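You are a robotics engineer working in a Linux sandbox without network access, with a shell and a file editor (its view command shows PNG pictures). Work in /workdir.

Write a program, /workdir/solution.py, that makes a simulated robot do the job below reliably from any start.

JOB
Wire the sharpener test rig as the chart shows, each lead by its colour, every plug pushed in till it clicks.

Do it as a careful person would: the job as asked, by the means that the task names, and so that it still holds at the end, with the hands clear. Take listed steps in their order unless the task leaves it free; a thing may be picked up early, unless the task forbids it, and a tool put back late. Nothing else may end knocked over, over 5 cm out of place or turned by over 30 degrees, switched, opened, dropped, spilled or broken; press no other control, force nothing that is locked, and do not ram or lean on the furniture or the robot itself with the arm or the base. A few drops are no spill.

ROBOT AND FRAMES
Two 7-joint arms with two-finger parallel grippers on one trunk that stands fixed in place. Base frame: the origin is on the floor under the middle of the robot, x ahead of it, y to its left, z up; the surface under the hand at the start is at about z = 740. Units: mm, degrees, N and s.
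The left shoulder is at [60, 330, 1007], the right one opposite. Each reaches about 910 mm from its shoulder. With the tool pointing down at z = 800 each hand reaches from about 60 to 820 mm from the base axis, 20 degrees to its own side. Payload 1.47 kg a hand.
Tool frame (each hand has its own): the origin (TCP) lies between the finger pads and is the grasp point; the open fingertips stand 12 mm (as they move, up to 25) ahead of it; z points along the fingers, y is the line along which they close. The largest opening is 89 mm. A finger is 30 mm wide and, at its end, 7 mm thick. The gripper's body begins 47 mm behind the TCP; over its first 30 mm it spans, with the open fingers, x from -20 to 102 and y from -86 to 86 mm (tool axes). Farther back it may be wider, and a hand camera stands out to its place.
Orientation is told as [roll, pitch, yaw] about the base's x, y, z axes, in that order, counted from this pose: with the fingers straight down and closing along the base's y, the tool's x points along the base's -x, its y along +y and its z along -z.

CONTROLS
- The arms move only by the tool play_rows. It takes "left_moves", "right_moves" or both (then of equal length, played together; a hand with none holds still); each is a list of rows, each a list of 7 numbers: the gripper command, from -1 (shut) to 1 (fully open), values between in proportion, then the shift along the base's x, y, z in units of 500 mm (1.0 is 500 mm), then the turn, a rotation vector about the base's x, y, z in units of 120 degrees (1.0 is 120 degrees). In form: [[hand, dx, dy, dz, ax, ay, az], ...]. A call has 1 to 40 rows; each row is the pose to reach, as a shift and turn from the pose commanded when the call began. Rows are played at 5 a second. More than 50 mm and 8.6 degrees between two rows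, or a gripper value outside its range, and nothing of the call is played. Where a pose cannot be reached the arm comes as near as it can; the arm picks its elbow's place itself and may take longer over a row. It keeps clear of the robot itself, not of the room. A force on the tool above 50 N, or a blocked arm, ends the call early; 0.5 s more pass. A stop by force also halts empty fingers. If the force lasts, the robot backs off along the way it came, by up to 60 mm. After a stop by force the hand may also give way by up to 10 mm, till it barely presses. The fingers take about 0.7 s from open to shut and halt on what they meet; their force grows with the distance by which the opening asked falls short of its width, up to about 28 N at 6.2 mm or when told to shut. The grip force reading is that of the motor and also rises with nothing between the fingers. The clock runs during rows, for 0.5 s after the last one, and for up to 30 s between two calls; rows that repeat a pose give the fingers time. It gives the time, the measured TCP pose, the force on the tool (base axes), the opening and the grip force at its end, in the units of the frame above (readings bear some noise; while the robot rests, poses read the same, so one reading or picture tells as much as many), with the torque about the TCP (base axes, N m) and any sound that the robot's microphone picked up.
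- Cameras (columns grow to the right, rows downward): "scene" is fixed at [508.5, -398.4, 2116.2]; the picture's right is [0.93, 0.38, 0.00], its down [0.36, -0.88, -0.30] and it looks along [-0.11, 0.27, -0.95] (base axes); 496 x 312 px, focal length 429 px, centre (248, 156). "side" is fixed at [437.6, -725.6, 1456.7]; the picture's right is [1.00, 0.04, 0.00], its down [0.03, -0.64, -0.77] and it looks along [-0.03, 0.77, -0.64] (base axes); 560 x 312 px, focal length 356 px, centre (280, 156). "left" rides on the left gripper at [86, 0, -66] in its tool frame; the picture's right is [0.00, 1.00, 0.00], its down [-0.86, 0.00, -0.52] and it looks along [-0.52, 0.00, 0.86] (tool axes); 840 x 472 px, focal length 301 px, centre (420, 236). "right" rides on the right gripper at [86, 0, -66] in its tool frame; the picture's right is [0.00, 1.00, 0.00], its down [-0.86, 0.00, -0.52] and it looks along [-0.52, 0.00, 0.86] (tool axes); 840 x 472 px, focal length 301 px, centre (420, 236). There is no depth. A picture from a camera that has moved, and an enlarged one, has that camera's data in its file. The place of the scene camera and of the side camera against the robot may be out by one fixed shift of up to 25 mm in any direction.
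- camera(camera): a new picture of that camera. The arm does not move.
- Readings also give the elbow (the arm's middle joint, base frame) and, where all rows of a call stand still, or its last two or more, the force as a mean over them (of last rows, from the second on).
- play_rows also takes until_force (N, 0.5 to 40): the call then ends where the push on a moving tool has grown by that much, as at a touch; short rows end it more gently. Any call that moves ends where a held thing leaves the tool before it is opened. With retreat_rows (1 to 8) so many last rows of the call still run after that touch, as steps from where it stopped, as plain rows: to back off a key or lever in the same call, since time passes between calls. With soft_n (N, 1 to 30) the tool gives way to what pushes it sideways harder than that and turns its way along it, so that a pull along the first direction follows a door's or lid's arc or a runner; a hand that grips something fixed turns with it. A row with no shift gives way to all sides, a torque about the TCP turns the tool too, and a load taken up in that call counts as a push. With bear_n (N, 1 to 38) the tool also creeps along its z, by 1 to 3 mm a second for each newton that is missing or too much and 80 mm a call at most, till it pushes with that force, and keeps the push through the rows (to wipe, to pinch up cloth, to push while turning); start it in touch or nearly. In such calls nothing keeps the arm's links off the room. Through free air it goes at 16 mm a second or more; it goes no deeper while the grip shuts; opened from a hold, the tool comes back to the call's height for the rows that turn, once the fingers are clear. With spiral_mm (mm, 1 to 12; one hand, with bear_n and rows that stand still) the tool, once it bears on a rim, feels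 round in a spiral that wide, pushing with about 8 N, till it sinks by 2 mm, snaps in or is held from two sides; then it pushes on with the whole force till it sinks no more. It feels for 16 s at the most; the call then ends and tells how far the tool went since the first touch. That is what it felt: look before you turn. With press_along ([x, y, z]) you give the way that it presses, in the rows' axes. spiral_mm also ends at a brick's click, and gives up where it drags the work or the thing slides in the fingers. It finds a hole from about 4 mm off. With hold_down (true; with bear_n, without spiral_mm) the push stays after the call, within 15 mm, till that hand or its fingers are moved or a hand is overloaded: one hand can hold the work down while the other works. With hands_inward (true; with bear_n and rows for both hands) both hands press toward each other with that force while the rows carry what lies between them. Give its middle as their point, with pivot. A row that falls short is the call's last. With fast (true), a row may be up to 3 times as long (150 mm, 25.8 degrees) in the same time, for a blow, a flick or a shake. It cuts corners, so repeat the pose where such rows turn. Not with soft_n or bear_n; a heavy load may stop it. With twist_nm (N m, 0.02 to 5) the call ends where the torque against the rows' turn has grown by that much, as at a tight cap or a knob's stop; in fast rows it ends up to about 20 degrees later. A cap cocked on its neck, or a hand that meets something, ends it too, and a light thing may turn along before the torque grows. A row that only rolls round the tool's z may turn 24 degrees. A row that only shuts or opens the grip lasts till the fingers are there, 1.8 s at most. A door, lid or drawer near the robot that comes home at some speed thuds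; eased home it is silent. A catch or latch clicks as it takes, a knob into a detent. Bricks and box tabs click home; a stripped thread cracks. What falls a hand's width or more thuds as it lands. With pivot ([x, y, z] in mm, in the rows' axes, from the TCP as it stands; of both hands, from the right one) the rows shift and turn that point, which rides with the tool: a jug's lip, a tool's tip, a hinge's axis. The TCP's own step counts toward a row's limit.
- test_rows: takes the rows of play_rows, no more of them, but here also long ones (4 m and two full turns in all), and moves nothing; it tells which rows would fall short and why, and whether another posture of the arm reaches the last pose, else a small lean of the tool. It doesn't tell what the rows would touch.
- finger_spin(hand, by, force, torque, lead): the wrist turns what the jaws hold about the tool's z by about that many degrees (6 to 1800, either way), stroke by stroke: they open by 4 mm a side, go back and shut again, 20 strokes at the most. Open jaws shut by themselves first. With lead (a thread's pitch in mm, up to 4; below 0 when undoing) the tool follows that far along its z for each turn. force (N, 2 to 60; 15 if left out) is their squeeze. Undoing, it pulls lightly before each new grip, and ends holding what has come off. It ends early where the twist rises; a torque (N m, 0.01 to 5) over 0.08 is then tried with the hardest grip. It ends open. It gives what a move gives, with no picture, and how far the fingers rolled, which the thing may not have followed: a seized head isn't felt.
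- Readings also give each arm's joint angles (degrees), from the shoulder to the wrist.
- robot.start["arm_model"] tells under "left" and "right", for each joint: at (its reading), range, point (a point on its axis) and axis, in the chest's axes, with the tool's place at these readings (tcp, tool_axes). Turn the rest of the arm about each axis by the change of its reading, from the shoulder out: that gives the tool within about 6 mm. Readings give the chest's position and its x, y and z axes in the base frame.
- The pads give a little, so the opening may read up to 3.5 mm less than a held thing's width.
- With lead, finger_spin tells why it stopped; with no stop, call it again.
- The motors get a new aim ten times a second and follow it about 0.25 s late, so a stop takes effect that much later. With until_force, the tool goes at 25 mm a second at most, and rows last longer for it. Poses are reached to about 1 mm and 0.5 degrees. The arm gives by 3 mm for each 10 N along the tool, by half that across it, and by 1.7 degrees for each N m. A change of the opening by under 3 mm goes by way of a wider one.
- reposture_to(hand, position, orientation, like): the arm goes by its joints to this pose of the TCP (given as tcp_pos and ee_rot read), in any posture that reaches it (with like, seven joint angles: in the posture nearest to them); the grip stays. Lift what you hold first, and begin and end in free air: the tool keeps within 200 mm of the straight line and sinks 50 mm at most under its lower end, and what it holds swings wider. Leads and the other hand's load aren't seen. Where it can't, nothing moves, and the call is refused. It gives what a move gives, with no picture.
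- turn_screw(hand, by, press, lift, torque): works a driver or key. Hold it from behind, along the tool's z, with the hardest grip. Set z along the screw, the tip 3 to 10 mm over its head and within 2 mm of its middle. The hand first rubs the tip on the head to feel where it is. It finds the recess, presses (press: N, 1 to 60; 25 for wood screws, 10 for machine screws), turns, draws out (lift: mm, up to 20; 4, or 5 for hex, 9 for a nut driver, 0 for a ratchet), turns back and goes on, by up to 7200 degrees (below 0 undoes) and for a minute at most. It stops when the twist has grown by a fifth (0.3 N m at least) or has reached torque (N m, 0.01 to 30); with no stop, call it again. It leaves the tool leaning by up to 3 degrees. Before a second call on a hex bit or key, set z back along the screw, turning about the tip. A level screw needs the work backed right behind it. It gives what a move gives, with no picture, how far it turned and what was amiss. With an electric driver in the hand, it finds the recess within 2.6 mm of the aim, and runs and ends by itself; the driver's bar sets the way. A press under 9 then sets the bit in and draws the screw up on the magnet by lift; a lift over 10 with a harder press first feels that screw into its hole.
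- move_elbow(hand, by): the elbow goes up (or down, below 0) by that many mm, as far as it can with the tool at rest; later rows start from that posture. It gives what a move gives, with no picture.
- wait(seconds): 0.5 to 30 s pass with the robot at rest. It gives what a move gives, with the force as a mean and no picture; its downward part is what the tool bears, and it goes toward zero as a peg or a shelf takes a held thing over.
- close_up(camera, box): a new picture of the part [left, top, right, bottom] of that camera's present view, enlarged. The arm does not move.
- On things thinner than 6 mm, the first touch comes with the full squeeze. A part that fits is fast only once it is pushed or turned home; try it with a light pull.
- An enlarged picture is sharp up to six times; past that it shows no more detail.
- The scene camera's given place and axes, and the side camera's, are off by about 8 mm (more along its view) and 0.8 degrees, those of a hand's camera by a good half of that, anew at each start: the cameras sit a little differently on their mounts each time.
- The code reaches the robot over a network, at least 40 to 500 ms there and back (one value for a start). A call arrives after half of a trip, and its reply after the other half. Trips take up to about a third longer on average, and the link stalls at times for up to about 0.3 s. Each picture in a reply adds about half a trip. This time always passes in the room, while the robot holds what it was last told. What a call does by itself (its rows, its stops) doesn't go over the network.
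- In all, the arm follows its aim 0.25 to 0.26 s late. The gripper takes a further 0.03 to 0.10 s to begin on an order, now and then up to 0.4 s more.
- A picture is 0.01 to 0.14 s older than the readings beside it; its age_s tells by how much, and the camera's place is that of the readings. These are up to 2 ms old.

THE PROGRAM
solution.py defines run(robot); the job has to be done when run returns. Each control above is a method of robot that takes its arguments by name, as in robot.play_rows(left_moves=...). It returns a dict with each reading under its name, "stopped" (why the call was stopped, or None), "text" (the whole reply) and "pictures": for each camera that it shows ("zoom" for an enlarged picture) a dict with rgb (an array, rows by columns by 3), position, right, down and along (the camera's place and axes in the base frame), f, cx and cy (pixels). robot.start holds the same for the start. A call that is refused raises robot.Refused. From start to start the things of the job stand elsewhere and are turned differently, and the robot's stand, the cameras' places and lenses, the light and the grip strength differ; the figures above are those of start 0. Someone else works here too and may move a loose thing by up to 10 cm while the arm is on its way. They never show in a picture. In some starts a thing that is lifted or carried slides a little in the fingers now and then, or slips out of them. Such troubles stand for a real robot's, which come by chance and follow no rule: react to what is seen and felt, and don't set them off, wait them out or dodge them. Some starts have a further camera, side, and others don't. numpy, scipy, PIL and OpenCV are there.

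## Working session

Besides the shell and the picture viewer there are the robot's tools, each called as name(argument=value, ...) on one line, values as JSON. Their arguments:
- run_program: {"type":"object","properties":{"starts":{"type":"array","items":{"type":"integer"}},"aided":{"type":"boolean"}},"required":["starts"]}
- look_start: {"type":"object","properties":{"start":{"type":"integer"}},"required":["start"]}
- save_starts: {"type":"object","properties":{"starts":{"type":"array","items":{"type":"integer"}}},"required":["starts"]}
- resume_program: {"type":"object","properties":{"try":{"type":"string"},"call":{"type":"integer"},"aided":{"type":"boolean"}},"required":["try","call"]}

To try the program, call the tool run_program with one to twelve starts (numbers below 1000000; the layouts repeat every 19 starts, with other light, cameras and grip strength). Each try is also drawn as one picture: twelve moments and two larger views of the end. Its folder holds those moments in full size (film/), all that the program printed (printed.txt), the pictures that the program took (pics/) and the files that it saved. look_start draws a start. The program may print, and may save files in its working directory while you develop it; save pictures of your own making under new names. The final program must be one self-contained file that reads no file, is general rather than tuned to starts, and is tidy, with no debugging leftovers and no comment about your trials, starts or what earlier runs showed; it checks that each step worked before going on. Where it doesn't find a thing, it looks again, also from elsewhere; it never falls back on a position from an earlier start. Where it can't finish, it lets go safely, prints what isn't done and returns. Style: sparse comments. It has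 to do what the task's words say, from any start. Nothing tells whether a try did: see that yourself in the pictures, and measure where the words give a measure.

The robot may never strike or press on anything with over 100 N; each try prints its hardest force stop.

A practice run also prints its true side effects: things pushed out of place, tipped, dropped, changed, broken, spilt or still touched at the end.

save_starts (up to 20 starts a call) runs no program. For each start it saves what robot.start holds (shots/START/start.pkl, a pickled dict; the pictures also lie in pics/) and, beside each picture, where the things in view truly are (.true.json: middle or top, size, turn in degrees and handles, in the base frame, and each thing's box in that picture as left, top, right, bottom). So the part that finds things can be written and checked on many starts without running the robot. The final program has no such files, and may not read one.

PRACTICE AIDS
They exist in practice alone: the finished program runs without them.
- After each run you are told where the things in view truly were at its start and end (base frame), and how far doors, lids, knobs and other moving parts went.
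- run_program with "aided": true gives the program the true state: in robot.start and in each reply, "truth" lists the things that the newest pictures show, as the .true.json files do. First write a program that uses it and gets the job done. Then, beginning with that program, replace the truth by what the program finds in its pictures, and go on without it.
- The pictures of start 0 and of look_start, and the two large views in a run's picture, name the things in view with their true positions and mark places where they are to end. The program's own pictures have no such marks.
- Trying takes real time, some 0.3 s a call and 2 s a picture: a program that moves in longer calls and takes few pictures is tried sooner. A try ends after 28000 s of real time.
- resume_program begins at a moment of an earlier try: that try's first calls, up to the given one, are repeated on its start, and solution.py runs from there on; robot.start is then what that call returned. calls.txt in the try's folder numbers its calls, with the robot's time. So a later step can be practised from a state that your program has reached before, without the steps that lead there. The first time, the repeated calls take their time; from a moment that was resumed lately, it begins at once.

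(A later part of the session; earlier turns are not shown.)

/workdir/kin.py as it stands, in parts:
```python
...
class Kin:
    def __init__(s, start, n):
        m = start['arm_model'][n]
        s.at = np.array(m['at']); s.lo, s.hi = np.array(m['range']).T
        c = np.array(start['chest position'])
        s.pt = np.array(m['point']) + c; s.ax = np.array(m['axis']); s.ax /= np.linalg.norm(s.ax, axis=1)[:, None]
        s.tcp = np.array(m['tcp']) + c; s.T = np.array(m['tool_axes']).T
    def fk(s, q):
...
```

```bash
mkdir -p /workdir/src && cd /workdir/src && cat > a_vision.py <<'EOF'
"""Wires the sharpener test rig as its chart shows.

The hand cameras are calibrated on the sockets and read the chart. Then each plug in turn is found,
gripped from above, measured in the fingers and pushed into its socket till it clicks.
Units are mm, degrees and N. A hand pose is [x, y, z, tilt, yaw]; tilt leans the fingers forward.
"""
from collections import Counter
from dataclasses import dataclass
from functools import cached_property

import cv2
import numpy as np
from scipy.optimize import least_squares
from scipy.spatial.transform import Rotation

UP = np.array([0.0, 0.0, 1.0])
BENCH_Z = 740
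SOCKETS, SOCKET_HEIGHT = 8, 45

# Hue and saturation of the leads, white-balanced on the bench.
COLOURS = {'red': (3, 0.64), 'yellow': (49, 0.67), 'green': (130, 0.48), 'blue': (221, 0.54)}

# A plug's profile as (station, radius), counted from the middle of its body towards the pin.
BODY = ((-14, 6.0), (-13, 6.9), (13, 6.9), (14, 6.0))
RELIEF = ((-26, 2.8), (-14, 4.0))
CABLE_STUB = ((-42, 2.0), (-26, 2.0))
PLUG_RADIUS, SHOULDER, PIN_TIP, TAIL = 7, 14, 44, -26
CABLE_LENGTH = 340


class Trouble(Exception):
    """The job cannot go on."""


def heading(yaw):
    return np.array([np.cos(np.radians(yaw)), np.sin(np.radians(yaw)), 0.0])


def wrap(angle):
    return (angle + 180) % 360 - 180


def turn(vector):
    return cv2.Rodrigues(np.radians(np.asarray(vector, float)))[0]


def grid(*axes):
    return np.stack(np.meshgrid(*axes, indexing='ij'), -1).astype(float)


def lookup(image, pixels):
    flat = pixels.reshape(-1, pixels.shape[-2], 2).astype(np.float32)
    found = cv2.remap(image, flat[..., 0], flat[..., 1], cv2.INTER_LINEAR)
    return found.reshape(pixels.shape[:-1] + image.shape[2:])


def peak(scores):
    """The best score and its place (row, column), to a fraction of a cell."""
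    place = np.array(np.unravel_index(scores.argmax(), scores.shape), float)
    row, column = place.astype(int)
    for axis, (line, i) in enumerate(((scores[:, column], row), (scores[row], column))):
        if 0 < i < len(line) - 1:
            place[axis] += 0.5 * (line[i - 1] - line[i + 1]) / (line[i - 1] - 2 * line[i] + line[i + 1] - 1e-9)
    return float(scores.max()), place


class View:
    """A picture with its camera, corrected by the mount's error (shift and turn in the camera's axes)."""

    def __init__(self, picture, mount=np.zeros(6), white=None):
        axes = np.column_stack([picture[key] for key in ('right', 'down', 'along')])
        self.eye = np.asarray(picture['position']) + axes @ mount[:3]
        self.axes = axes @ turn(mount[3:])
        self.f, self.middle = picture['f'], np.array([picture['cx'], picture['cy']]) - 0.5
        self.rgb, self.white = picture['rgb'], white

    def project(self, points):
        local = (points - self.eye) @ self.axes
        return self.middle + self.f * local[..., :2] / np.maximum(local[..., 2:], 1.0)

    def scale(self, point):
        """Pixels to the mm."""
        return self.f / max((point - self.eye) @ self.axes[:, 2], 1.0)

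    def shows(self, points):
        pixels = self.project(points)
        return ((pixels >= 1) & (pixels <= np.array(self.rgb.shape[1::-1]) - 2)).all(-1)

    def sample(self, image, points):
        return lookup(image, self.project(points))

    def balance(self, bench_points):
        seen = self.sample(self.rgb, bench_points)[self.shows(bench_points)].astype(float)
        if len(seen) > 20:
            self.white = np.median(seen[seen.sum(1) > 0.6 * np.percentile(seen.sum(1), 80)], 0)

    @cached_property
    def tints(self):
        """For each colour, how much of it each pixel holds (about 0 to 1)."""
        r, g, b = cv2.split(cv2.GaussianBlur((self.rgb / self.white).astype(np.float32), (0, 0), 0.6))
        chroma, hue = cv2.cartToPolar(r - (g + b) / 2, 0.866 * (g - b), angleInDegrees=True)
        saturation = chroma / (np.maximum(np.maximum(r, g), b) + 0.3)
        return {name: np.clip(saturation / full, 0, 1.2) * np.clip((24 - abs(wrap(hue - own))) / 10, 0, 1)
                for name, (own, full) in COLOURS.items()}


class Rig:
    """The sockets from left to right. Rig coordinates: gap to the front panels, leftward, height over the bench."""

    def __init__(self, sockets):
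        self.sockets = np.array(sockets)
        middle = self.sockets.mean(0)
        slope = np.polyfit(self.sockets[:, 1], self.sockets[:, 0], 1)[0]
        self.yaw = -np.degrees(np.arctan(slope))
        self.inward, self.left = heading(self.yaw), heading(self.yaw + 90)
        self.origin = middle - SOCKET_HEIGHT * UP
        self.axes = np.array([-self.inward, self.left, UP])
        self.bench = self.origin[2]
        self.across = self.local(self.sockets)[:, 1]

    def at(self, coordinates):
        return self.origin + np.asarray(coordinates, float) @ self.axes

    def local(self, points):
        return (points - self.origin) @ self.axes.T

    def seated(self, socket):
        return Plug(self.at([SHOULDER, self.across[socket], SOCKET_HEIGHT]), self.yaw)


def ring_scores(image, cell):
    """How well a socket (a flat ring round a dark hole) explains each patch of a head-on picture."""
    reach = np.arange(-round(13 / cell), round(13 / cell) + 1) * cell
    radius = np.hypot(*np.meshgrid(reach, reach))
    ring, collar, hole = (np.clip((edge - radius) / max(cell, 0.8) + 0.5, 0, 1) for edge in (10, 5, 3.2))
    shapes = (ring - 0.5 * collar - 0.7 * hole, -0.4 * ring - 0.6 * hole)
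    return np.max([cv2.matchTemplate(image, shape.astype(np.float32), cv2.TM_CCOEFF_NORMED) for shape in shapes], 0)


def find_sockets(views):
    """Sweeps an upright plane over the bench for a straight row of rings; rough places, or None."""
    xs, ys = np.arange(380, 860, 2.0), np.arange(-650, 750, 1.0)
    strip = grid([0], ys, BENCH_Z + SOCKET_HEIGHT + np.arange(-13, 14))[0]
    scores = np.zeros((len(xs), len(ys)), np.float32)
    for view in views:
        grey = view.rgb.min(2).astype(np.float32)
        for row, x in zip(scores, xs):
            row[13:-13] = np.maximum(row[13:-13], ring_scores(view.sample(grey, strip + [x, 0, 0]), 1.0)[:, 0])
    rows, columns = np.nonzero((scores > 0.62) & (scores == cv2.dilate(scores, np.ones((17, 41)))))
    rings, worth = np.column_stack([xs[rows], ys[columns]]), scores[rows, columns] ** 4
    best, best_worth = None, 0
    for slope in np.arange(-0.2, 0.21, 0.01):
        offsets = rings[:, 0] - slope * rings[:, 1]
        for offset in offsets:
            fit = worth * np.clip(1 - ((offsets - offset) / 25) ** 2, 0, 1)
            chosen = np.argsort(-fit)[:SOCKETS]
            if np.count_nonzero(fit) >= SOCKETS and fit[chosen].sum() > best_worth:
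                best, best_worth = rings[chosen], fit[chosen].sum()
    if best is None:
        return None
    return np.column_stack([best[np.argsort(-best[:, 1])], np.full(SOCKETS, BENCH_Z + SOCKET_HEIGHT)])


def sight_socket(view, rig, socket, reach):
    """The pixel at which a socket shows near its expected place, or None."""
    cell = 0.5
    steps = np.arange(-reach - 13, reach + 13.1, cell)
    patch = rig.sockets[socket] + grid([0], steps, steps)[0] @ rig.axes
    if not view.shows(patch[2 * reach:-2 * reach, 2 * reach:-2 * reach]).all():
        return None
    score, place = peak(ring_scores(view.sample(view.rgb.min(2).astype(np.float32), patch), cell))
    if score < 0.8 or abs(place * cell - reach).max() > reach - 1:
        return None
    return view.project(rig.sockets[socket] + np.r_[0, place * cell - reach] @ rig.axes)


def calibrate(shots, sockets):
    """Adjusts the sockets and both camera mounts to (hand, picture) shots; None if they do not agree."""
    rig, mounts = Rig(sockets), {'left': np.zeros(6), 'right': np.zeros(6)}

    def unpack(x):
        return {'left': x[:6], 'right': x[6:12]}, x[12:].reshape(-1, 3)

    def errors(x):
        trial, places = unpack(x)
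        pixels = np.array([View(picture, trial[hand]).project(places) for hand, picture in shots])
        local = Rig(places).local(places)
        return np.concatenate([(pixels[seen] - sighted[seen]).ravel() / 0.25, x[:12] / np.tile([6] * 3 + [0.6] * 3, 2),
                               local[:, 0] / 0.3, (local[:, 2] - SOCKET_HEIGHT) / 0.3, (places - sockets).ravel() / 30])

    for reach in (22, 8, 4):
        sighted = np.full((len(shots), SOCKETS, 2), np.nan)
        for i, (hand, picture) in enumerate(shots):
            view = View(picture, mounts[hand])
            for socket in range(SOCKETS):
                pixel = sight_socket(view, rig, socket, reach)
                sighted[i, socket] = np.nan if pixel is None else pixel
        seen = np.isfinite(sighted[..., 0])
        result = least_squares(errors, np.r_[mounts['left'], mounts['right'], rig.sockets.ravel()], loss='soft_l1')
        mounts, places = unpack(result.x)
        rig = Rig(places)
    doubt = np.sqrt(np.diag(np.linalg.inv(result.jac.T @ result.jac)))
    if seen.sum(0).min() < 2 or doubt.max() > 1.0 or np.median(abs(result.fun[:2 * seen.sum()])) > 2:
        return None
    return rig, mounts


def read_chart(view, rig):
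    """The colour for each socket, from left to right: scans across the chart's lines for their order."""
    across, heights = np.arange(400, -400, -1.0), np.arange(30, 230, 2.0)
    votes = Counter()
    for slope in np.arange(-0.3, 0.31, 0.04):
        points = grid([-270], across, heights)[0].transpose(1, 0, 2)
        points[..., 2] += slope * across
        pixels = view.project(rig.at(points))
        tints = np.array([lookup(view.tints[name], pixels) for name in COLOURS])
        paper = lookup((view.rgb / view.white).min(2).astype(np.float32), pixels)
        paper = paper > 0.7 * np.percentile(paper, 97)
        for row, white in zip(tints.transpose(1, 0, 2), paper):
            edges = np.flatnonzero(np.diff(np.r_[False, row.max(0) > 0.25, False])).reshape(-1, 2)
            order = tuple(list(COLOURS)[row[:, a:b].sum(1).argmax()] for a, b in edges
                          if 2 <= b - a <= 11 and white[max(a - 7, 0):a].any() and white[b:b + 7].any())
            if sorted(order) == sorted(2 * list(COLOURS)):
                votes[order] += 1
    ranked = votes.most_common(2) + [(None, 0)] * 2
    return ranked[0][0] if ranked[0][1] >= max(6, 4 * ranked[1][1]) else None


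@dataclass
class Plug:
    centre: np.ndarray
    yaw: float
    pitch: float = 0.0

    @cached_property
    def axes(self):
        """Rows: towards the pin, leftward, upward."""
        return (turn([0, 0, self.yaw]) @ turn([0, -self.pitch, 0])).T

    def station(self, along):
        return self.centre + np.multiply.outer(along, self.axes[0])

    def place(self, points):
        return self.centre + points @ self.axes

    def moved(self, step):
        return Plug(self.place(step[:3]), wrap(self.yaw + step[3]), self.pitch + step[4])

    def outline(self, view, profile):
        """The corners of a part's silhouette, in the plug's own axes."""
        angles = np.linspace(0, 2 * np.pi, 48, endpoint=False)
        rims = np.vstack([np.column_stack([np.full(48, along), radius * np.cos(angles), radius * np.sin(angles)])
                          for along, radius in profile])
        return rims[cv2.convexHull(view.project(self.place(rims)).astype(np.float32), returnPoints=False)[:, 0]]

    def paint(self, view, image, value, profiles, corner=(0, 0), margin=0):
        for profile in profiles:
            grown = [(along + margin * np.sign(along - np.mean(profile, 0)[0]), r + margin) for along, r in profile]
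            polygon = view.project(self.place(self.outline(view, grown))) - corner
            cv2.fillConvexPoly(image, np.round(polygon * 16).astype(np.int32), value, cv2.LINE_8, 4)
        return image


def match_plug(view, tint, plug, slack):
    """How like a plug the picture is within `slack` mm of this one, and the plug shifted to the best place."""
    scale, middle = view.scale(plug.centre), view.project(plug.centre)
    half, pad = round(36 * scale), max(round(slack * scale), 1)
    size = 2 * half + 1
    shape = plug.paint(view, np.zeros((size, size), np.float32), 1.0, (BODY, RELIEF, CABLE_STUB), middle - half, -0.4)
    shape = cv2.GaussianBlur(shape, (0, 0), 0.8)
    steps = np.arange(-half - pad, half + pad + 1)
    patch = lookup(tint, middle + grid(steps, steps)[..., ::-1])
    score, place = peak(cv2.matchTemplate(patch, shape, cv2.TM_CCOEFF_NORMED))
    ray = view.axes @ np.r_[(middle + place[::-1] - pad - view.middle) / view.f, 1]
    return score, Plug(view.eye + ray * (plug.centre[2] - view.eye[2]) / ray[2], plug.yaw, plug.pitch)


def plug_edges(view, tint, plug, reach):
    """Points on the plug's outline (own axes), with the picture's edge beside each and the outline's normal."""
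    points, normals = [], []
    for profile in (BODY, RELIEF):
        corners = plug.outline(view, profile)
        corners = np.vstack([corners, corners[:1]])
        pixels = view.project(plug.place(corners))
        run = np.r_[0, np.cumsum(np.linalg.norm(np.diff(pixels, axis=0), axis=1))]
        marks = np.arange(0, run[-1], view.scale(plug.centre))
        part = np.column_stack([np.interp(marks, run, column) for column in corners.T])
        pixels = view.project(plug.place(part))
        normal = (np.roll(pixels, -1, 0) - np.roll(pixels, 1, 0))[:, ::-1] * [1, -1]
        normal *= np.sign(((pixels - pixels.mean(0)) * normal).sum(1, keepdims=True))
        points.append(part)
        normals.append(normal / np.maximum(np.linalg.norm(normal, axis=1, keepdims=True), 1e-6))
    points, normals = np.vstack(points), np.vstack(normals)
    pixels = view.project(plug.place(points))
    offsets = np.linspace(-1, 1, 41) * max(reach * view.scale(plug.centre), 3)
    across = lookup(tint, pixels[:, None] + offsets[:, None] * normals[:, None])
    inside, outside = across[:, :8].mean(1), across[:, -8:].mean(1)
    clear = (inside > 0.55) & (outside < 0.45) & (inside - outside > 0.35) & view.shows(plug.place(points))
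    covered = np.clip((across - outside[:, None]) / np.maximum(inside - outside, 0.1)[:, None], 0, 1).mean(1)
    edges = pixels + normals * (offsets[0] * (1 - 2 * covered))[:, None]
    return points[clear], edges[clear], normals[clear]


def fit_plug(views, colour, plug, doubt, reaches=(4, 3, 2)):
    """Fits the outline; `doubt` is that of [along, leftward, upward, yaw, pitch]. Also gives the share that fits."""
    def errors(step):
        trial = plug.moved(step)
        off = [((view.project(trial.place(points)) - edges) * normals).sum(1) / (0.4 + 0.15 * view.scale(plug.centre))
               for view, (points, edges, normals) in zip(views, found)]
        return np.concatenate(off + [step / doubt])

    step = np.zeros(5)
    for reach in reaches:
        found = [plug_edges(view, view.tints[colour], plug.moved(step), reach) for view in views]
        result = least_squares(errors, step, loss='soft_l1')
        step = result.x
    return plug.moved(step), np.count_nonzero(abs(result.fun[:-5]) < 2) / (100 * len(views))


def find_plugs(view, rig, colour, seated):
    """Loose plugs of a colour on the bench, each with its likeness; `seated` ones are left out."""
    tint = view.tints[colour].copy()
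    for plug in seated:
        plug.paint(view, tint, 0.0, (BODY, RELIEF), margin=2)
    points = rig.at(grid(np.arange(6, 380, 1.5), np.arange(-520, 650, 1.5), [PLUG_RADIUS])[:, :, 0])
    thick = cv2.blur(np.minimum(view.sample(tint, points), 0.8) / 0.8, (8, 8))
    thick = cv2.GaussianBlur(thick, (0, 0), 3)
    rows, columns = np.nonzero((thick > 0.5) & (thick == cv2.dilate(thick, np.ones((11, 11)))))
    found = []
    for i in np.argsort(-thick[rows, columns])[:6]:
        seed = points[rows[i], columns[i]]
        score, plug = max((match_plug(view, tint, Plug(seed, yaw), 9) for yaw in range(-180, 180, 15)),
                          key=lambda match: match[0])
        if score > 0.6:
            plug = fit_plug([view], colour, plug, np.array([6, 6, 0.1, 12, 0.1]), (4, 3))[0]
            found.append((match_plug(view, tint, plug, 1)[0], plug))
    return found
EOF
cd .. && cat > t7.py <<'EOF'
import sys, pickle, json, time
sys.path.insert(0, 'src')
from a_vision import *
np.set_printoptions(precision=1, suppress=True, linewidth=170)
log = pickle.load(open('runs/004_start0/log.pkl','rb'))
t = time.time(); s = find_sockets([View(log[0][2]), View(log[9][2])]); print(s.T, time.time() - t)
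t = time.time(); rig, mounts = calibrate([(n, p) for n, r, p in log], s); print(rig.sockets.T, mounts, time.time() - t)
pickle.dump((rig.sockets, mounts), open('cal0.pkl', 'wb'))
for i in range(19):
    st = pickle.load(open(f'shots/{i}/start.pkl', 'rb'))
    vs = [View(st['pictures'][c]) for c in ('left', 'right')]
    s = find_sockets(vs)
    if s is None: print(i, None); continue
    rig = Rig(s); out = []
    for v in vs:
        v.balance(rig.at(grid(np.arange(40, 280, 15), np.arange(-300, 350, 15), [0])[:, :, 0])); c = read_chart(v, rig); out.append(c and ''.join(x[0] for x in c))
    print(i, rig.origin[:2], round(rig.yaw, 1), rig.across - rig.across[3] + 30, out)
EOF
python3 t7.py
```

```text
[[ 528.  522.  522.  522.  526.  526.  520.  520.]
 [ 294.  194.  133.   31.  -33. -140. -198. -315.]
 [ 785.  785.  785.  785.  785.  785.  785.  785.]] 4.591127395629883
[[ 524.4  524.5  524.6  524.4  524.6  524.6  524.7  524.8]
 [ 289.9  189.9  129.9   30.   -30.1 -135.2 -195.3 -310.6]
 [ 785.   785.   785.   785.1  784.9  785.   785.   785. ]] {'left': array([-2. ,  1.6,  8. ,  0.1,  0.1, -0.2]), 'right': array([ 1.8, -0.5,  5.1,  0.2,  0.3, -0.1])} 11.526369094848633
0 [524.5  -6.2] -0.5 [ 296.   191.   131.    30.   -29.1 -135.  -196.  -314. ] [None, None]
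1 [573.2 -54.8] 0.1 [ 287.  184.  123.   30.  -30. -134. -199. -307.] [None, None]
2 [529.8 -14.9] -0.1 [ 293.  192.  131.   30.  -31. -137. -198. -311.] ['ryrgybgb', None]
3 [577.  142.2] -0.2 [ 286.  189.  129.   30.  -30. -135. -195. -304.] [None, None]
4 [571.8 -55.4] -0.3 [ 289.  184.  124.   30.  -30. -133. -193. -306.] [None, 'ryrgybgb']
5 [630.5   0.5] 0.5 [ 300.  197.  136.   30.  -29. -133. -192. -305.] [None, None]
6 [679.   51.4] -0.1 [ 276.  191.  131.   30.  -42. -146. -197. -312.] ['ryrgybgb', None]
7 [521.  -12.8] 0.3 [ 296.  194.  132.   30.  -33. -141. -203. -321.] ['ryrgybgb', None]
8 [619.2  43. ] 0.1 [ 273.  176.  131.   30.  -30. -135. -199. -310.] ['ryrgybgb', None]
9 [526.5 -56.4] 1.1 [ 289.   187.   127.1   30.   -31.  -137.  -196.  -312.1] [None, None]
10 [574.8  -5.4] -0.2 [ 289.  189.  140.   30.  -30. -134. -194. -309.] [None, None]
11 [626.2 148.6] 0.1 [ 287.  188.  129.   30.  -29. -132. -188. -304.] [None, None]
12 [671.2  48.6] -0.6 [ 290.  190.  130.   30.  -29. -136. -194. -308.] [None, None]
13 [677.5  33.5] -0.5 [ 213.  190.   90.   30. -117. -225. -286. -403.] [None, None]
14 [525.2   1. ] -0.2 [ 291.  190.  130.   30.  -30. -132. -191. -304.] [None, None]
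15 [529.8  43.9] 0.1 [ 296.  194.  133.   30.  -30. -134. -194. -312.] [None, None]
16 [675.2 151. ] -0.9 [ 286.1  184.1  124.1   30.   -31.  -143.8 -195.  -310. ] [None, None]
17 [576.5  49.5] -0.4 [ 289.  189.  129.   30.  -30. -134. -202. -307.] [None, None]
18 [520.2  96.8] 0.7 [ 285.9  188.   128.    30.   -30.  -134.1 -194.1 -308.1] [None, None]
```

```bash
cd /workdir/src && python3 - <<'EOF'
s = open('a_vision.py').read()
s = s.replace('''    @cached_property
    def tints(self):''', '''    @cached_property
    def grey(self):
        r, g, b = cv2.split(self.rgb)
        return np.minimum(np.minimum(r, g), b).astype(np.float32)

    @cached_property
    def tints(self):''')
s = s.replace('''def ring_scores(image, cell):
    """How well a socket (a flat ring round a dark hole) explains each patch of a head-on picture."""
    reach = np.arange(-round(13 / cell), round(13 / cell) + 1) * cell
    radius = np.hypot(*np.meshgrid(reach, reach))
    ring, collar, hole = (np.clip((edge - radius) / max(cell, 0.8) + 0.5, 0, 1) for edge in (10, 5, 3.2))
    shapes = (ring - 0.5 * collar - 0.7 * hole, -0.4 * ring - 0.6 * hole)
    return np.max([cv2.matchTemplate(image, shape.astype(np.float32), cv2.TM_CCOEFF_NORMED) for shape in shapes], 0)
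''', '''@cache
def ring_shapes(cell):
    steps = np.arange(-13, 13.1, cell)
    radius = np.hypot(*np.meshgrid(steps, steps)).astype(np.float32)
    ring, collar, hole = (np.clip((edge - radius) / max(cell, 0.8) + 0.5, 0, 1) for edge in (10, 5, 3.2))
    return ring - 0.5 * collar - 0.7 * hole, -0.4 * ring - 0.6 * hole


def ring_scores(image, cell):
    """How well a socket (a light or a dark ring round a hole) explains each patch of a head-on picture."""
    return np.maximum(*(cv2.matchTemplate(image, shape, cv2.TM_CCOEFF_NORMED) for shape in ring_shapes(cell)))
''')
s = s.replace('from functools import cached_property', 'from functools import cache, cached_property')
s = s.replace('''    xs, ys = np.arange(380, 860, 2.0), np.arange(-650, 750, 1.0)
    strip = grid([0], ys, BENCH_Z + SOCKET_HEIGHT + np.arange(-13, 14))[0]
    scores = np.zeros((len(xs), len(ys)), np.float32)
    for view in views:
        grey = view.rgb.min(2).astype(np.float32)
        for row, x in zip(scores, xs):
            row[13:-13] = np.maximum(row[13:-13], ring_scores(view.sample(grey, strip + [x, 0, 0]), 1.0)[:, 0])
''', '''    xs, ys = np.arange(400, 840, 2.0), np.arange(-600, 700, 1.0)
    scores = np.zeros((len(xs), len(ys)), np.float32)
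    for view in views:
        lens = np.array([[view.f, 0, view.middle[0]], [0, view.f, view.middle[1]], [0, 0, 1]]) @ view.axes.T
        for row, x in zip(scores, xs):
            corner = np.array([x, ys[0], BENCH_Z + SOCKET_HEIGHT - 13])
            plane = lens @ np.column_stack([[0, 1, 0], UP, corner - view.eye])
            strip = cv2.warpPerspective(view.grey, plane, (len(ys), 27), flags=cv2.INTER_LINEAR | cv2.WARP_INVERSE_MAP)
            row[13:-13] = np.maximum(row[13:-13], ring_scores(strip, 1.0)[0])
''')
s = s.replace("view.sample(view.rgb.min(2).astype(np.float32), patch)", "view.sample(view.grey, patch)")
s = s.replace("paper = lookup((view.rgb / view.white).min(2).astype(np.float32), pixels)", "paper = lookup(view.grey, pixels)")
open('a_vision.py', 'w').write(s)
EOF
cat > b_motion.py <<'EOF'


def tool_axes(tilt, yaw):
    return turn([0, 0, yaw]) @ turn([0, -tilt, 0]) @ np.diag([-1.0, 1.0, -1.0])


def between(poses, step, swing):
    """The poses along a chain of straight moves, at most `step` mm and `swing` degrees apart."""
    chain = []
    for a, b in zip(poses, poses[1:]):
        count = int(np.ceil(max(np.linalg.norm(b[:3] - a[:3]) / step, np.linalg.norm(b[3:] - a[3:]) / swing, 1)))
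        chain += [a + (b - a) * (k + 1) / count for k in range(count)]
    return chain


class Kinematics:
    """One arm's joints, for choosing postures that stay off their ends."""

    def __init__(self, start, hand):
        model, chest = start['arm_model'][hand], np.array(start['chest position'])
        self.side = 1 if hand == 'right' else -1
        self.zero, (self.low, self.high) = np.array(model['at']), np.array(model['range']).T
        self.points, self.axes = np.array(model['point']) + chest, np.array(model['axis'])
        self.tcp, self.tool = np.array(model['tcp']) + chest, np.array(model['tool_axes']).T

    def forward(self, joints):
        rotation, shift, points, axes = np.eye(3), np.zeros(3), [], []
        for point, axis, angle in zip(self.points, self.axes, joints - self.zero):
            points.append(rotation @ point + shift)
            axes.append(rotation @ axis)
            rotation = rotation @ turn(axis * angle)
            shift = points[-1] - rotation @ point
        return rotation @ self.tcp + shift, rotation @ self.tool, np.array(points), np.array(axes)

    def solve(self, pose, joints, rounds):
        goal = tool_axes(*pose[3:])
        for left in range(rounds, 0, -1):
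            tcp, tool, points, axes = self.forward(joints)
            error = np.r_[(pose[:3] - tcp) / 300, cv2.Rodrigues(goal @ tool.T)[0].ravel()]
            jacobian = np.vstack([np.cross(axes, tcp - points).T / 300, axes.T])
            inverse = np.linalg.solve(jacobian @ jacobian.T + 1e-4 * np.eye(6), jacobian).T
            step = np.degrees(inverse @ error)
            if left > 3:
                ease = 0.5 * (np.clip(joints, self.low + 35, self.high - 35) - joints)
                ease -= 0.05 * joints * [0, 0, 1, 0, 1, 0, 0]
                step += ease - inverse @ jacobian @ ease
            joints = np.clip(joints + step * min(1, 15 / (abs(step).max() + 1e-9)), self.low, self.high)
        return joints if np.linalg.norm(error) < 0.01 else None

    def postures(self, pose):
        """The postures that reach a pose, with the wrist wound either way."""
        bearing = np.degrees(np.arctan2(*(pose[1::-1] - self.points[0, 1::-1])))
        wrist = (self.side * (bearing - pose[4])) % 360 - 180
        seeds = [np.array([self.side * bearing, 15, 0, 130, 0, 30, np.clip(wound, -160, 160)])
                 for wound in (wrist - 360, wrist, wrist + 360) if abs(wound) < 235]
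        return [joints for joints in (self.solve(pose, seed, 30) for seed in seeds) if joints is not None]

    def margin(self, joints, poses):
        """How near any joint comes to its end along the poses; below 0 if one is out of reach."""
        least = np.inf
        for pose in between(poses, 150, 20):
            joints = self.solve(pose, joints, 10)
            if joints is None:
                return -1
            least = min(least, (joints - self.low).min(), (self.high - joints).min())
        return least


class Arm:
    def __init__(self, robot, hand):
        self.robot, self.hand = robot, hand
        self.kinematics = Kinematics(robot.start, hand)
        self.side = self.kinematics.side
        self.mount, self.home, self.opening = np.zeros(6), None, 89
        self.note(robot.start)

    def note(self, reply):
        self.reply = reply
        self.position = np.array(reply[f'{self.hand}_tcp_pos'], float)
        rotation = Rotation.from_euler('xyz', reply[f'{self.hand}_ee_rot'], degrees=True).as_matrix()
        self.axes = rotation @ tool_axes(0, 0)
        self.joints = np.array(reply[f'{self.hand}_joint angles'], float)
        self.width = reply[f'{self.hand}_grip_width']
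        self.force = np.array(reply[f'{self.hand}_wrist_force'], float)
        return not reply['stopped'] and not any('out of reach' in key for key in reply)

    @property
    def pose(self):
        back = self.axes[:, 0]
        return np.r_[self.position, np.degrees([np.arcsin(-back[2]), np.arctan2(-back[1], -back[0])])]

    def unwound(self, poses):
        """The poses from the present one on, the first reached by the shorter turn."""
        here = self.pose
        wound = 360 * round((poses[0][4] - here[4]) / 360)
        return [here] + [np.array(pose, float) - [0, 0, 0, 0, wound] for pose in poses]

    def rows(self, chain):
        rows, last = [], np.zeros(3)
        for pose in chain:
            twist = Rotation.from_matrix(tool_axes(*pose[3:]) @ self.axes.T).as_rotvec(degrees=True)
            if np.linalg.norm(twist - last) > 180:
                twist *= 1 - 360 / np.linalg.norm(twist)
            last = twist
            rows.append([self.grip, *((pose[:3] - self.position) / 500).tolist(), *(twist / 120).tolist()])
        return rows

    @property
    def grip(self):
        return 2 * self.opening / 89 - 1

    def play(self, rows, **options):
        return self.note(self.robot.play_rows(**{f'{self.hand}_moves': rows}, **options))

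    def reaches(self, poses):
        reply = self.robot.test_rows(**{f'{self.hand}_moves': self.rows(between(self.unwound(poses), 250, 40))})
        return not any('fall short' in key for key in reply)

    def move(self, poses, speed=220, **options):
        """Goes through the poses in straight lines; False if it was stopped or fell short."""
        chain = between(self.unwound(poses), speed / 5, 8)
        return all(self.play(self.rows(chain[i:i + 40]), **options) for i in range(0, len(chain), 40))

    def shift(self, vector, speed, **options):
        """Shifts the commanded pose, so that a load on the tool is kept."""
        count = min(int(np.ceil(np.linalg.norm(vector) * 5 / speed)), 40)
        return self.play([[self.grip, *(vector * (k + 1) / count / 500).tolist(), 0, 0, 0] for k in range(count)],
                         **options)

    def set_opening(self, opening):
        self.opening = opening
        self.play([[self.grip, 0, 0, 0, 0, 0, 0]])

    def reposture(self, pose, like=None):
        if like is None:
            like = min(self.kinematics.postures(pose), key=lambda joints: joints[6], default=None)
        if like is None:
            return False
        try:
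            return self.note(self.robot.reposture_to(hand=self.hand, position=pose[:3].tolist(), like=like.tolist(),
                                                     orientation=[0.0, float(-pose[3]), float(wrap(pose[4]))]))
        except self.robot.Refused:
            return False

    def picture(self):
        return self.robot.camera(camera=self.hand)['pictures'][self.hand]

    def close_up(self, point, size, white):
        """An enlarged view, `size` pixels high, round a point."""
        lens = self.robot.start['pictures'][self.hand]
        local = self.axes.T @ (point - self.position) - CAMERA_PLACE
        local = local @ CAMERA_AXES - self.mount[:3]
        height, width = lens['rgb'].shape[:2]
        half = np.array([size * width / height, size]) / 2
        middle = np.clip(lens['f'] * local[:2] / local[2] + [lens['cx'], lens['cy']], half, [width, height] - half)
        reply = self.robot.close_up(camera=self.hand, box=[int(edge) for edge in (*(middle - half), *(middle + half))])
        return View(reply['pictures']['zoom'], self.mount, white)


def move_together(robot, goals):
    """Moves both arms at once, each in a straight line to its pose."""
    ends = {arm: arm.unwound([pose]) for arm, pose in goals.items()}
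    count = max(len(between(pair, 44, 8)) for pair in ends.values())
    reply = robot.play_rows(**{f'{arm.hand}_moves': arm.rows([a + (b - a) * (k + 1) / count for k in range(count)])
                               for arm, (a, b) in ends.items()})
    return all([arm.note(reply) for arm in goals])
EOF
python3 - <<'EOF'
s = open('a_vision.py').read()
s = s.replace('''

class Trouble(''', '''
# The hand camera in tool axes.
CAMERA_PLACE = np.array([86.0, 0.0, -66.0])
CAMERA_AXES = np.array([[0, 1, 0], [-0.856, 0, -0.517], [-0.517, 0, 0.856]]).T


class Trouble(''')
open('a_vision.py', 'w').write(s)
EOF
cat > ../devrec.py <<'EOF'


import pickle as _pickle, time as _time
_run = run
class _Rec:
    def __init__(s, robot):
        s._r = robot; s.start = robot.start; s.Refused = robot.Refused; s.log = []; s.t0 = _time.time()
    def __getattr__(s, name):
        def call(**kw):
            try:
                r = getattr(s._r, name)(**kw)
            except s.Refused as e:
                s.log.append((name, kw, ('refused', str(e)), _time.time() - s.t0)); print('REFUSED', name, e); raise
            s.log.append((name, kw, r, _time.time() - s.t0))
            return r
        return call
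def run(robot):
    rec = _Rec(robot)
    try:
        _run(rec)
    finally:
        _pickle.dump((robot.start, rec.log), open('log.pkl', 'wb'))
EOF
cat > ../exp6.py <<'EOF'


def run(robot):
    np.set_printoptions(precision=1, suppress=True, linewidth=170)
    left, right = arms = Arm(robot, 'left'), Arm(robot, 'right')
    for arm in arms:
        print(arm.reposture(np.array([360, -200 * arm.side, 1020, 28, 0.0])), arm.joints)
    shots = [(arm.hand, arm.picture()) for arm in arms]
    rig = Rig(find_sockets([View(p) for _, p in shots])); print(rig.sockets.T)
    yr = min(rig.origin[1] - 130, -40); yl = max(rig.origin[1] + 170, yr + 330)
    x = rig.origin[0]
    for gap, z, tilt, yaw in [(110, 880, 20, -30), (130, 870, 45, 5), (140, 1060, 32, 0)]:
        print(move_together(robot, {left: np.array([x - gap, yl, z, tilt, -yaw]), right: np.array([x - gap, yr, z, tilt, yaw])}), left.joints, right.joints)
        shots += [(arm.hand, arm.picture()) for arm in arms]
    for arm in arms: arm.close_up(rig.at([-270, 0, 130]), 200, None)
    for arm in arms:
        print(arm.reposture(np.array([x - 117, -330 * arm.side, 1030, -10, 0.0])), arm.joints)
    for arm in arms: arm.picture()
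EOF
cd ..; cat src/a_vision.py src/b_motion.py exp6.py devrec.py > solution.py
```

```text
(no output)
```

run_program(starts=[1,16,18])

```text
start 1: the program ran to its end; ended at 13 s after 17 calls; force stops 0; side effects: none; picture: runs/008_start1/film.png
truly, at the start (base frame, mm): red lead middle [463.0, -68.0, 743.0]; red plug middle [541.0, -25.0, 747.0], turned -68.0 degrees; red plug middle [581.0, -127.0, 747.0], turned -68.0 degrees; yellow lead middle [383.0, 103.0, 743.0]; yellow plug middle [478.0, 179.0, 747.0], turned -78.0 degrees; yellow plug middle [501.0, 72.0, 747.0], turned -78.0 degrees; green lead middle [352.0, -282.0, 743.0]; green plug middle [474.0, -282.0, 747.0], turned -117.0 degrees; green plug middle [425.0, -380.0, 747.0], turned -117.0 degrees; blue lead middle [332.0, -153.0, 743.0]; blue plug middle [429.0, -80.0, 747.0], turned -80.0 degrees; blue plug middle [449.0, -188.0, 747.0], turned -80.0 degrees
truly, at the end (base frame, mm): red lead middle [463.0, -68.0, 743.0]; red plug middle [541.0, -25.0, 747.0], turned -68.0 degrees; red plug middle [581.0, -127.0, 747.0], turned -68.0 degrees; yellow lead middle [383.0, 103.0, 743.0]; yellow plug middle [478.0, 179.0, 747.0], turned -78.0 degrees; yellow plug middle [501.0, 72.0, 747.0], turned -78.0 degrees; green lead middle [352.0, -282.0, 743.0]; green plug middle [474.0, -282.0, 747.0], turned -117.0 degrees; green plug middle [425.0, -380.0, 747.0], turned -117.0 degrees; blue lead middle [332.0, -153.0, 743.0]; blue plug middle [429.0, -80.0, 747.0], turned -80.0 degrees; blue plug middle [449.0, -188.0, 747.0], turned -80.0 degrees
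True [  29.3  -50.9    1.8  157.2  -16.4   50.6 -141.5]
True [  29.3  -51.     1.6  157.2  -16.3   50.5 -141.5]
[[ 568.  570.  570.  574.  574.  572.  572.  578.]
 [ 229.  132.   73.  -17.  -76. -179. -238. -365.]
 [ 785.  785.  785.  785.  785.  785.  785.  785.]]
True [ 14.5  -3.9  15.9 140.1 -27.7  36.4 -98.2] [  12.9   -6.8   11.8  144.2  -27.5   33.6 -103.4]
True [   6.6   -9.2   18.2  151.7 -116.1   13.2  -47.2] [   3.5  -12.2   14.3  153.1 -127.7    8.5  -40.9]
True [  37.1  -32.6   -3.2  141.7  -26.3   46.3 -131.9] [  35.8  -37.5   -6.7  145.   -26.9   46.5 -136.3]
False [  37.1  -32.6   -3.2  141.7  -26.3   46.3 -131.9]
False [  35.8  -37.5   -6.7  145.   -26.9   46.5 -136.3]

start 16: the program ran to its end; ended at 35 s after 19 calls; force stops 0; side effects: none; picture: runs/008_start16/film.png
truly, at the start (base frame, mm): red lead middle [515.0, 199.0, 743.0]; red plug middle [616.0, 269.0, 747.0], turned -82.0 degrees; red plug middle [631.0, 160.0, 747.0], turned -82.0 degrees; yellow lead middle [515.0, 233.0, 744.0]; yellow plug middle [604.0, 315.0, 747.0], turned -73.0 degrees; yellow plug middle [636.0, 210.0, 747.0], turned -73.0 degrees; green lead middle [437.0, -121.0, 743.0]; green plug middle [553.0, -82.0, 747.0], turned -98.0 degrees; green plug middle [538.0, -191.0, 747.0], turned -98.0 degrees; blue lead middle [434.0, 101.0, 743.0]; blue plug middle [533.0, 172.0, 747.0], turned -81.0 degrees; blue plug middle [550.0, 64.0, 747.0], turned -81.0 degrees
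truly, at the end (base frame, mm): red lead middle [515.0, 199.0, 743.0]; red plug middle [616.0, 269.0, 747.0], turned -82.0 degrees; red plug middle [631.0, 160.0, 747.0], turned -82.0 degrees; yellow lead middle [515.0, 233.0, 744.0]; yellow plug middle [604.0, 315.0, 747.0], turned -73.0 degrees; yellow plug middle [636.0, 210.0, 747.0], turned -73.0 degrees; green lead middle [437.0, -121.0, 743.0]; green plug middle [553.0, -82.0, 747.0], turned -98.0 degrees; green plug middle [538.0, -191.0, 747.0], turned -98.0 degrees; blue lead middle [434.0, 101.0, 743.0]; blue plug middle [533.0, 172.0, 747.0], turned -81.0 degrees; blue plug middle [550.0, 64.0, 747.0], turned -81.0 degrees
True [  29.3  -51.1    1.8  157.4  -16.5   50.4 -141. ]
True [  29.1  -51.3    2.   157.6  -16.3   50.3 -141.5]
[[ 678.  680.  680.  666.  666.  666.  666.  666.]
 [ 448.  346.  285.  184.  124.   20.  -39. -153.]
 [ 785.  785.  785.  785.  785.  785.  785.  785.]]
True [  11.9    4.1   -8.7  133.1  -21.8   27.8 -128.8] [ 21.4  21.6  15.6 107.8 -32.9  47.7 -92.6]
True [  66.    33.5  -83.   150.2  -55.6  -46.2 -121.5] [ 26.1  12.9   6.1 126.9 -95.4  19.8 -65.5]
True [  73.5   38.5 -108.7  107.8 -120.8  -64.2  -48.3] [  25.6   -3.8   11.1  115.9  -25.6   44.4 -128.3]
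True [ -26.3   13.5   30.2   90.2   -5.9   88.2 -175.5]
True [ -26.7   13.5   30.7   90.3   -6.1   88.1 -175.3]

start 18: the program ran to its end; ended at 28 s after 19 calls; force stops 0; side effects: none; picture: runs/008_start18/film.png
truly, at the start (base frame, mm): red lead middle [352.0, 165.0, 743.0]; red plug middle [461.0, 219.0, 747.0], turned -90.0 degrees; red plug middle [461.0, 109.0, 747.0], turned -90.0 degrees; yellow lead middle [290.0, 291.0, 743.0]; yellow plug middle [363.0, 389.0, 747.0], turned -64.0 degrees; yellow plug middle [412.0, 290.0, 747.0], turned -64.0 degrees; green lead middle [269.0, -108.0, 743.0]; green plug middle [391.0, -112.0, 747.0], turned -119.0 degrees; green plug middle [339.0, -209.0, 747.0], turned -119.0 degrees; blue lead middle [252.0, 50.0, 743.0]; blue plug middle [337.0, 138.0, 747.0], turned -70.0 degrees; blue plug middle [373.0, 34.0, 747.0], turned -71.0 degrees
truly, at the end (base frame, mm): red lead middle [352.0, 165.0, 743.0]; red plug middle [461.0, 219.0, 747.0], turned -90.0 degrees; red plug middle [461.0, 109.0, 747.0], turned -90.0 degrees; yellow lead middle [290.0, 291.0, 743.0]; yellow plug middle [363.0, 389.0, 747.0], turned -64.0 degrees; yellow plug middle [412.0, 290.0, 747.0], turned -64.0 degrees; green lead middle [269.0, -108.0, 743.0]; green plug middle [391.0, -112.0, 747.0], turned -119.0 degrees; green plug middle [339.0, -209.0, 747.0], turned -119.0 degrees; blue lead middle [252.0, 50.0, 743.0]; blue plug middle [337.0, 138.0, 747.0], turned -70.0 degrees; blue plug middle [373.0, 34.0, 747.0], turned -71.0 degrees
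True [  29.3  -51.1    1.8  157.5  -16.4   50.2 -141.5]
True [  28.3  -51.1    2.6  157.3  -15.3   50.4 -142.1]
[[ 528.  526.  530.  524.  528.  522.  526.  526.]
 [ 385.  285.  231.  127.   71.  -36.  -94. -208.]
 [ 785.  785.  785.  785.  785.  785.  785.  785.]]
True [   9.7  -22.8    0.7  160.   -25.3   29.9 -118.8] [ 17.3   3.   29.2 131.1 -30.2  45.4 -82.3]
True [  28.6  -30.6  -38.5  166.8 -138.1    8.3  -62.2] [ 16.5  -6.1  30.5 149.2 -89.5  26.  -56.3]
True [ -55.6  -41.    33.7  130.7 -140.1  -58.6  -36.5] [  36.5  -25.3   13.   134.3  -23.1   51.  -119.2]
True [  45.6  -22.   -38.5  121.7  -11.8   86.1 -167.5]
True [  46.1  -22.4  -38.9  121.8  -12.    86.  -167.5]
```

```bash
cd /workdir; ls runs
```

```text
002_start16
003_start0
004_start0
005_start0
006_start0
007_start0
008_start1
008_start16
008_start18
```

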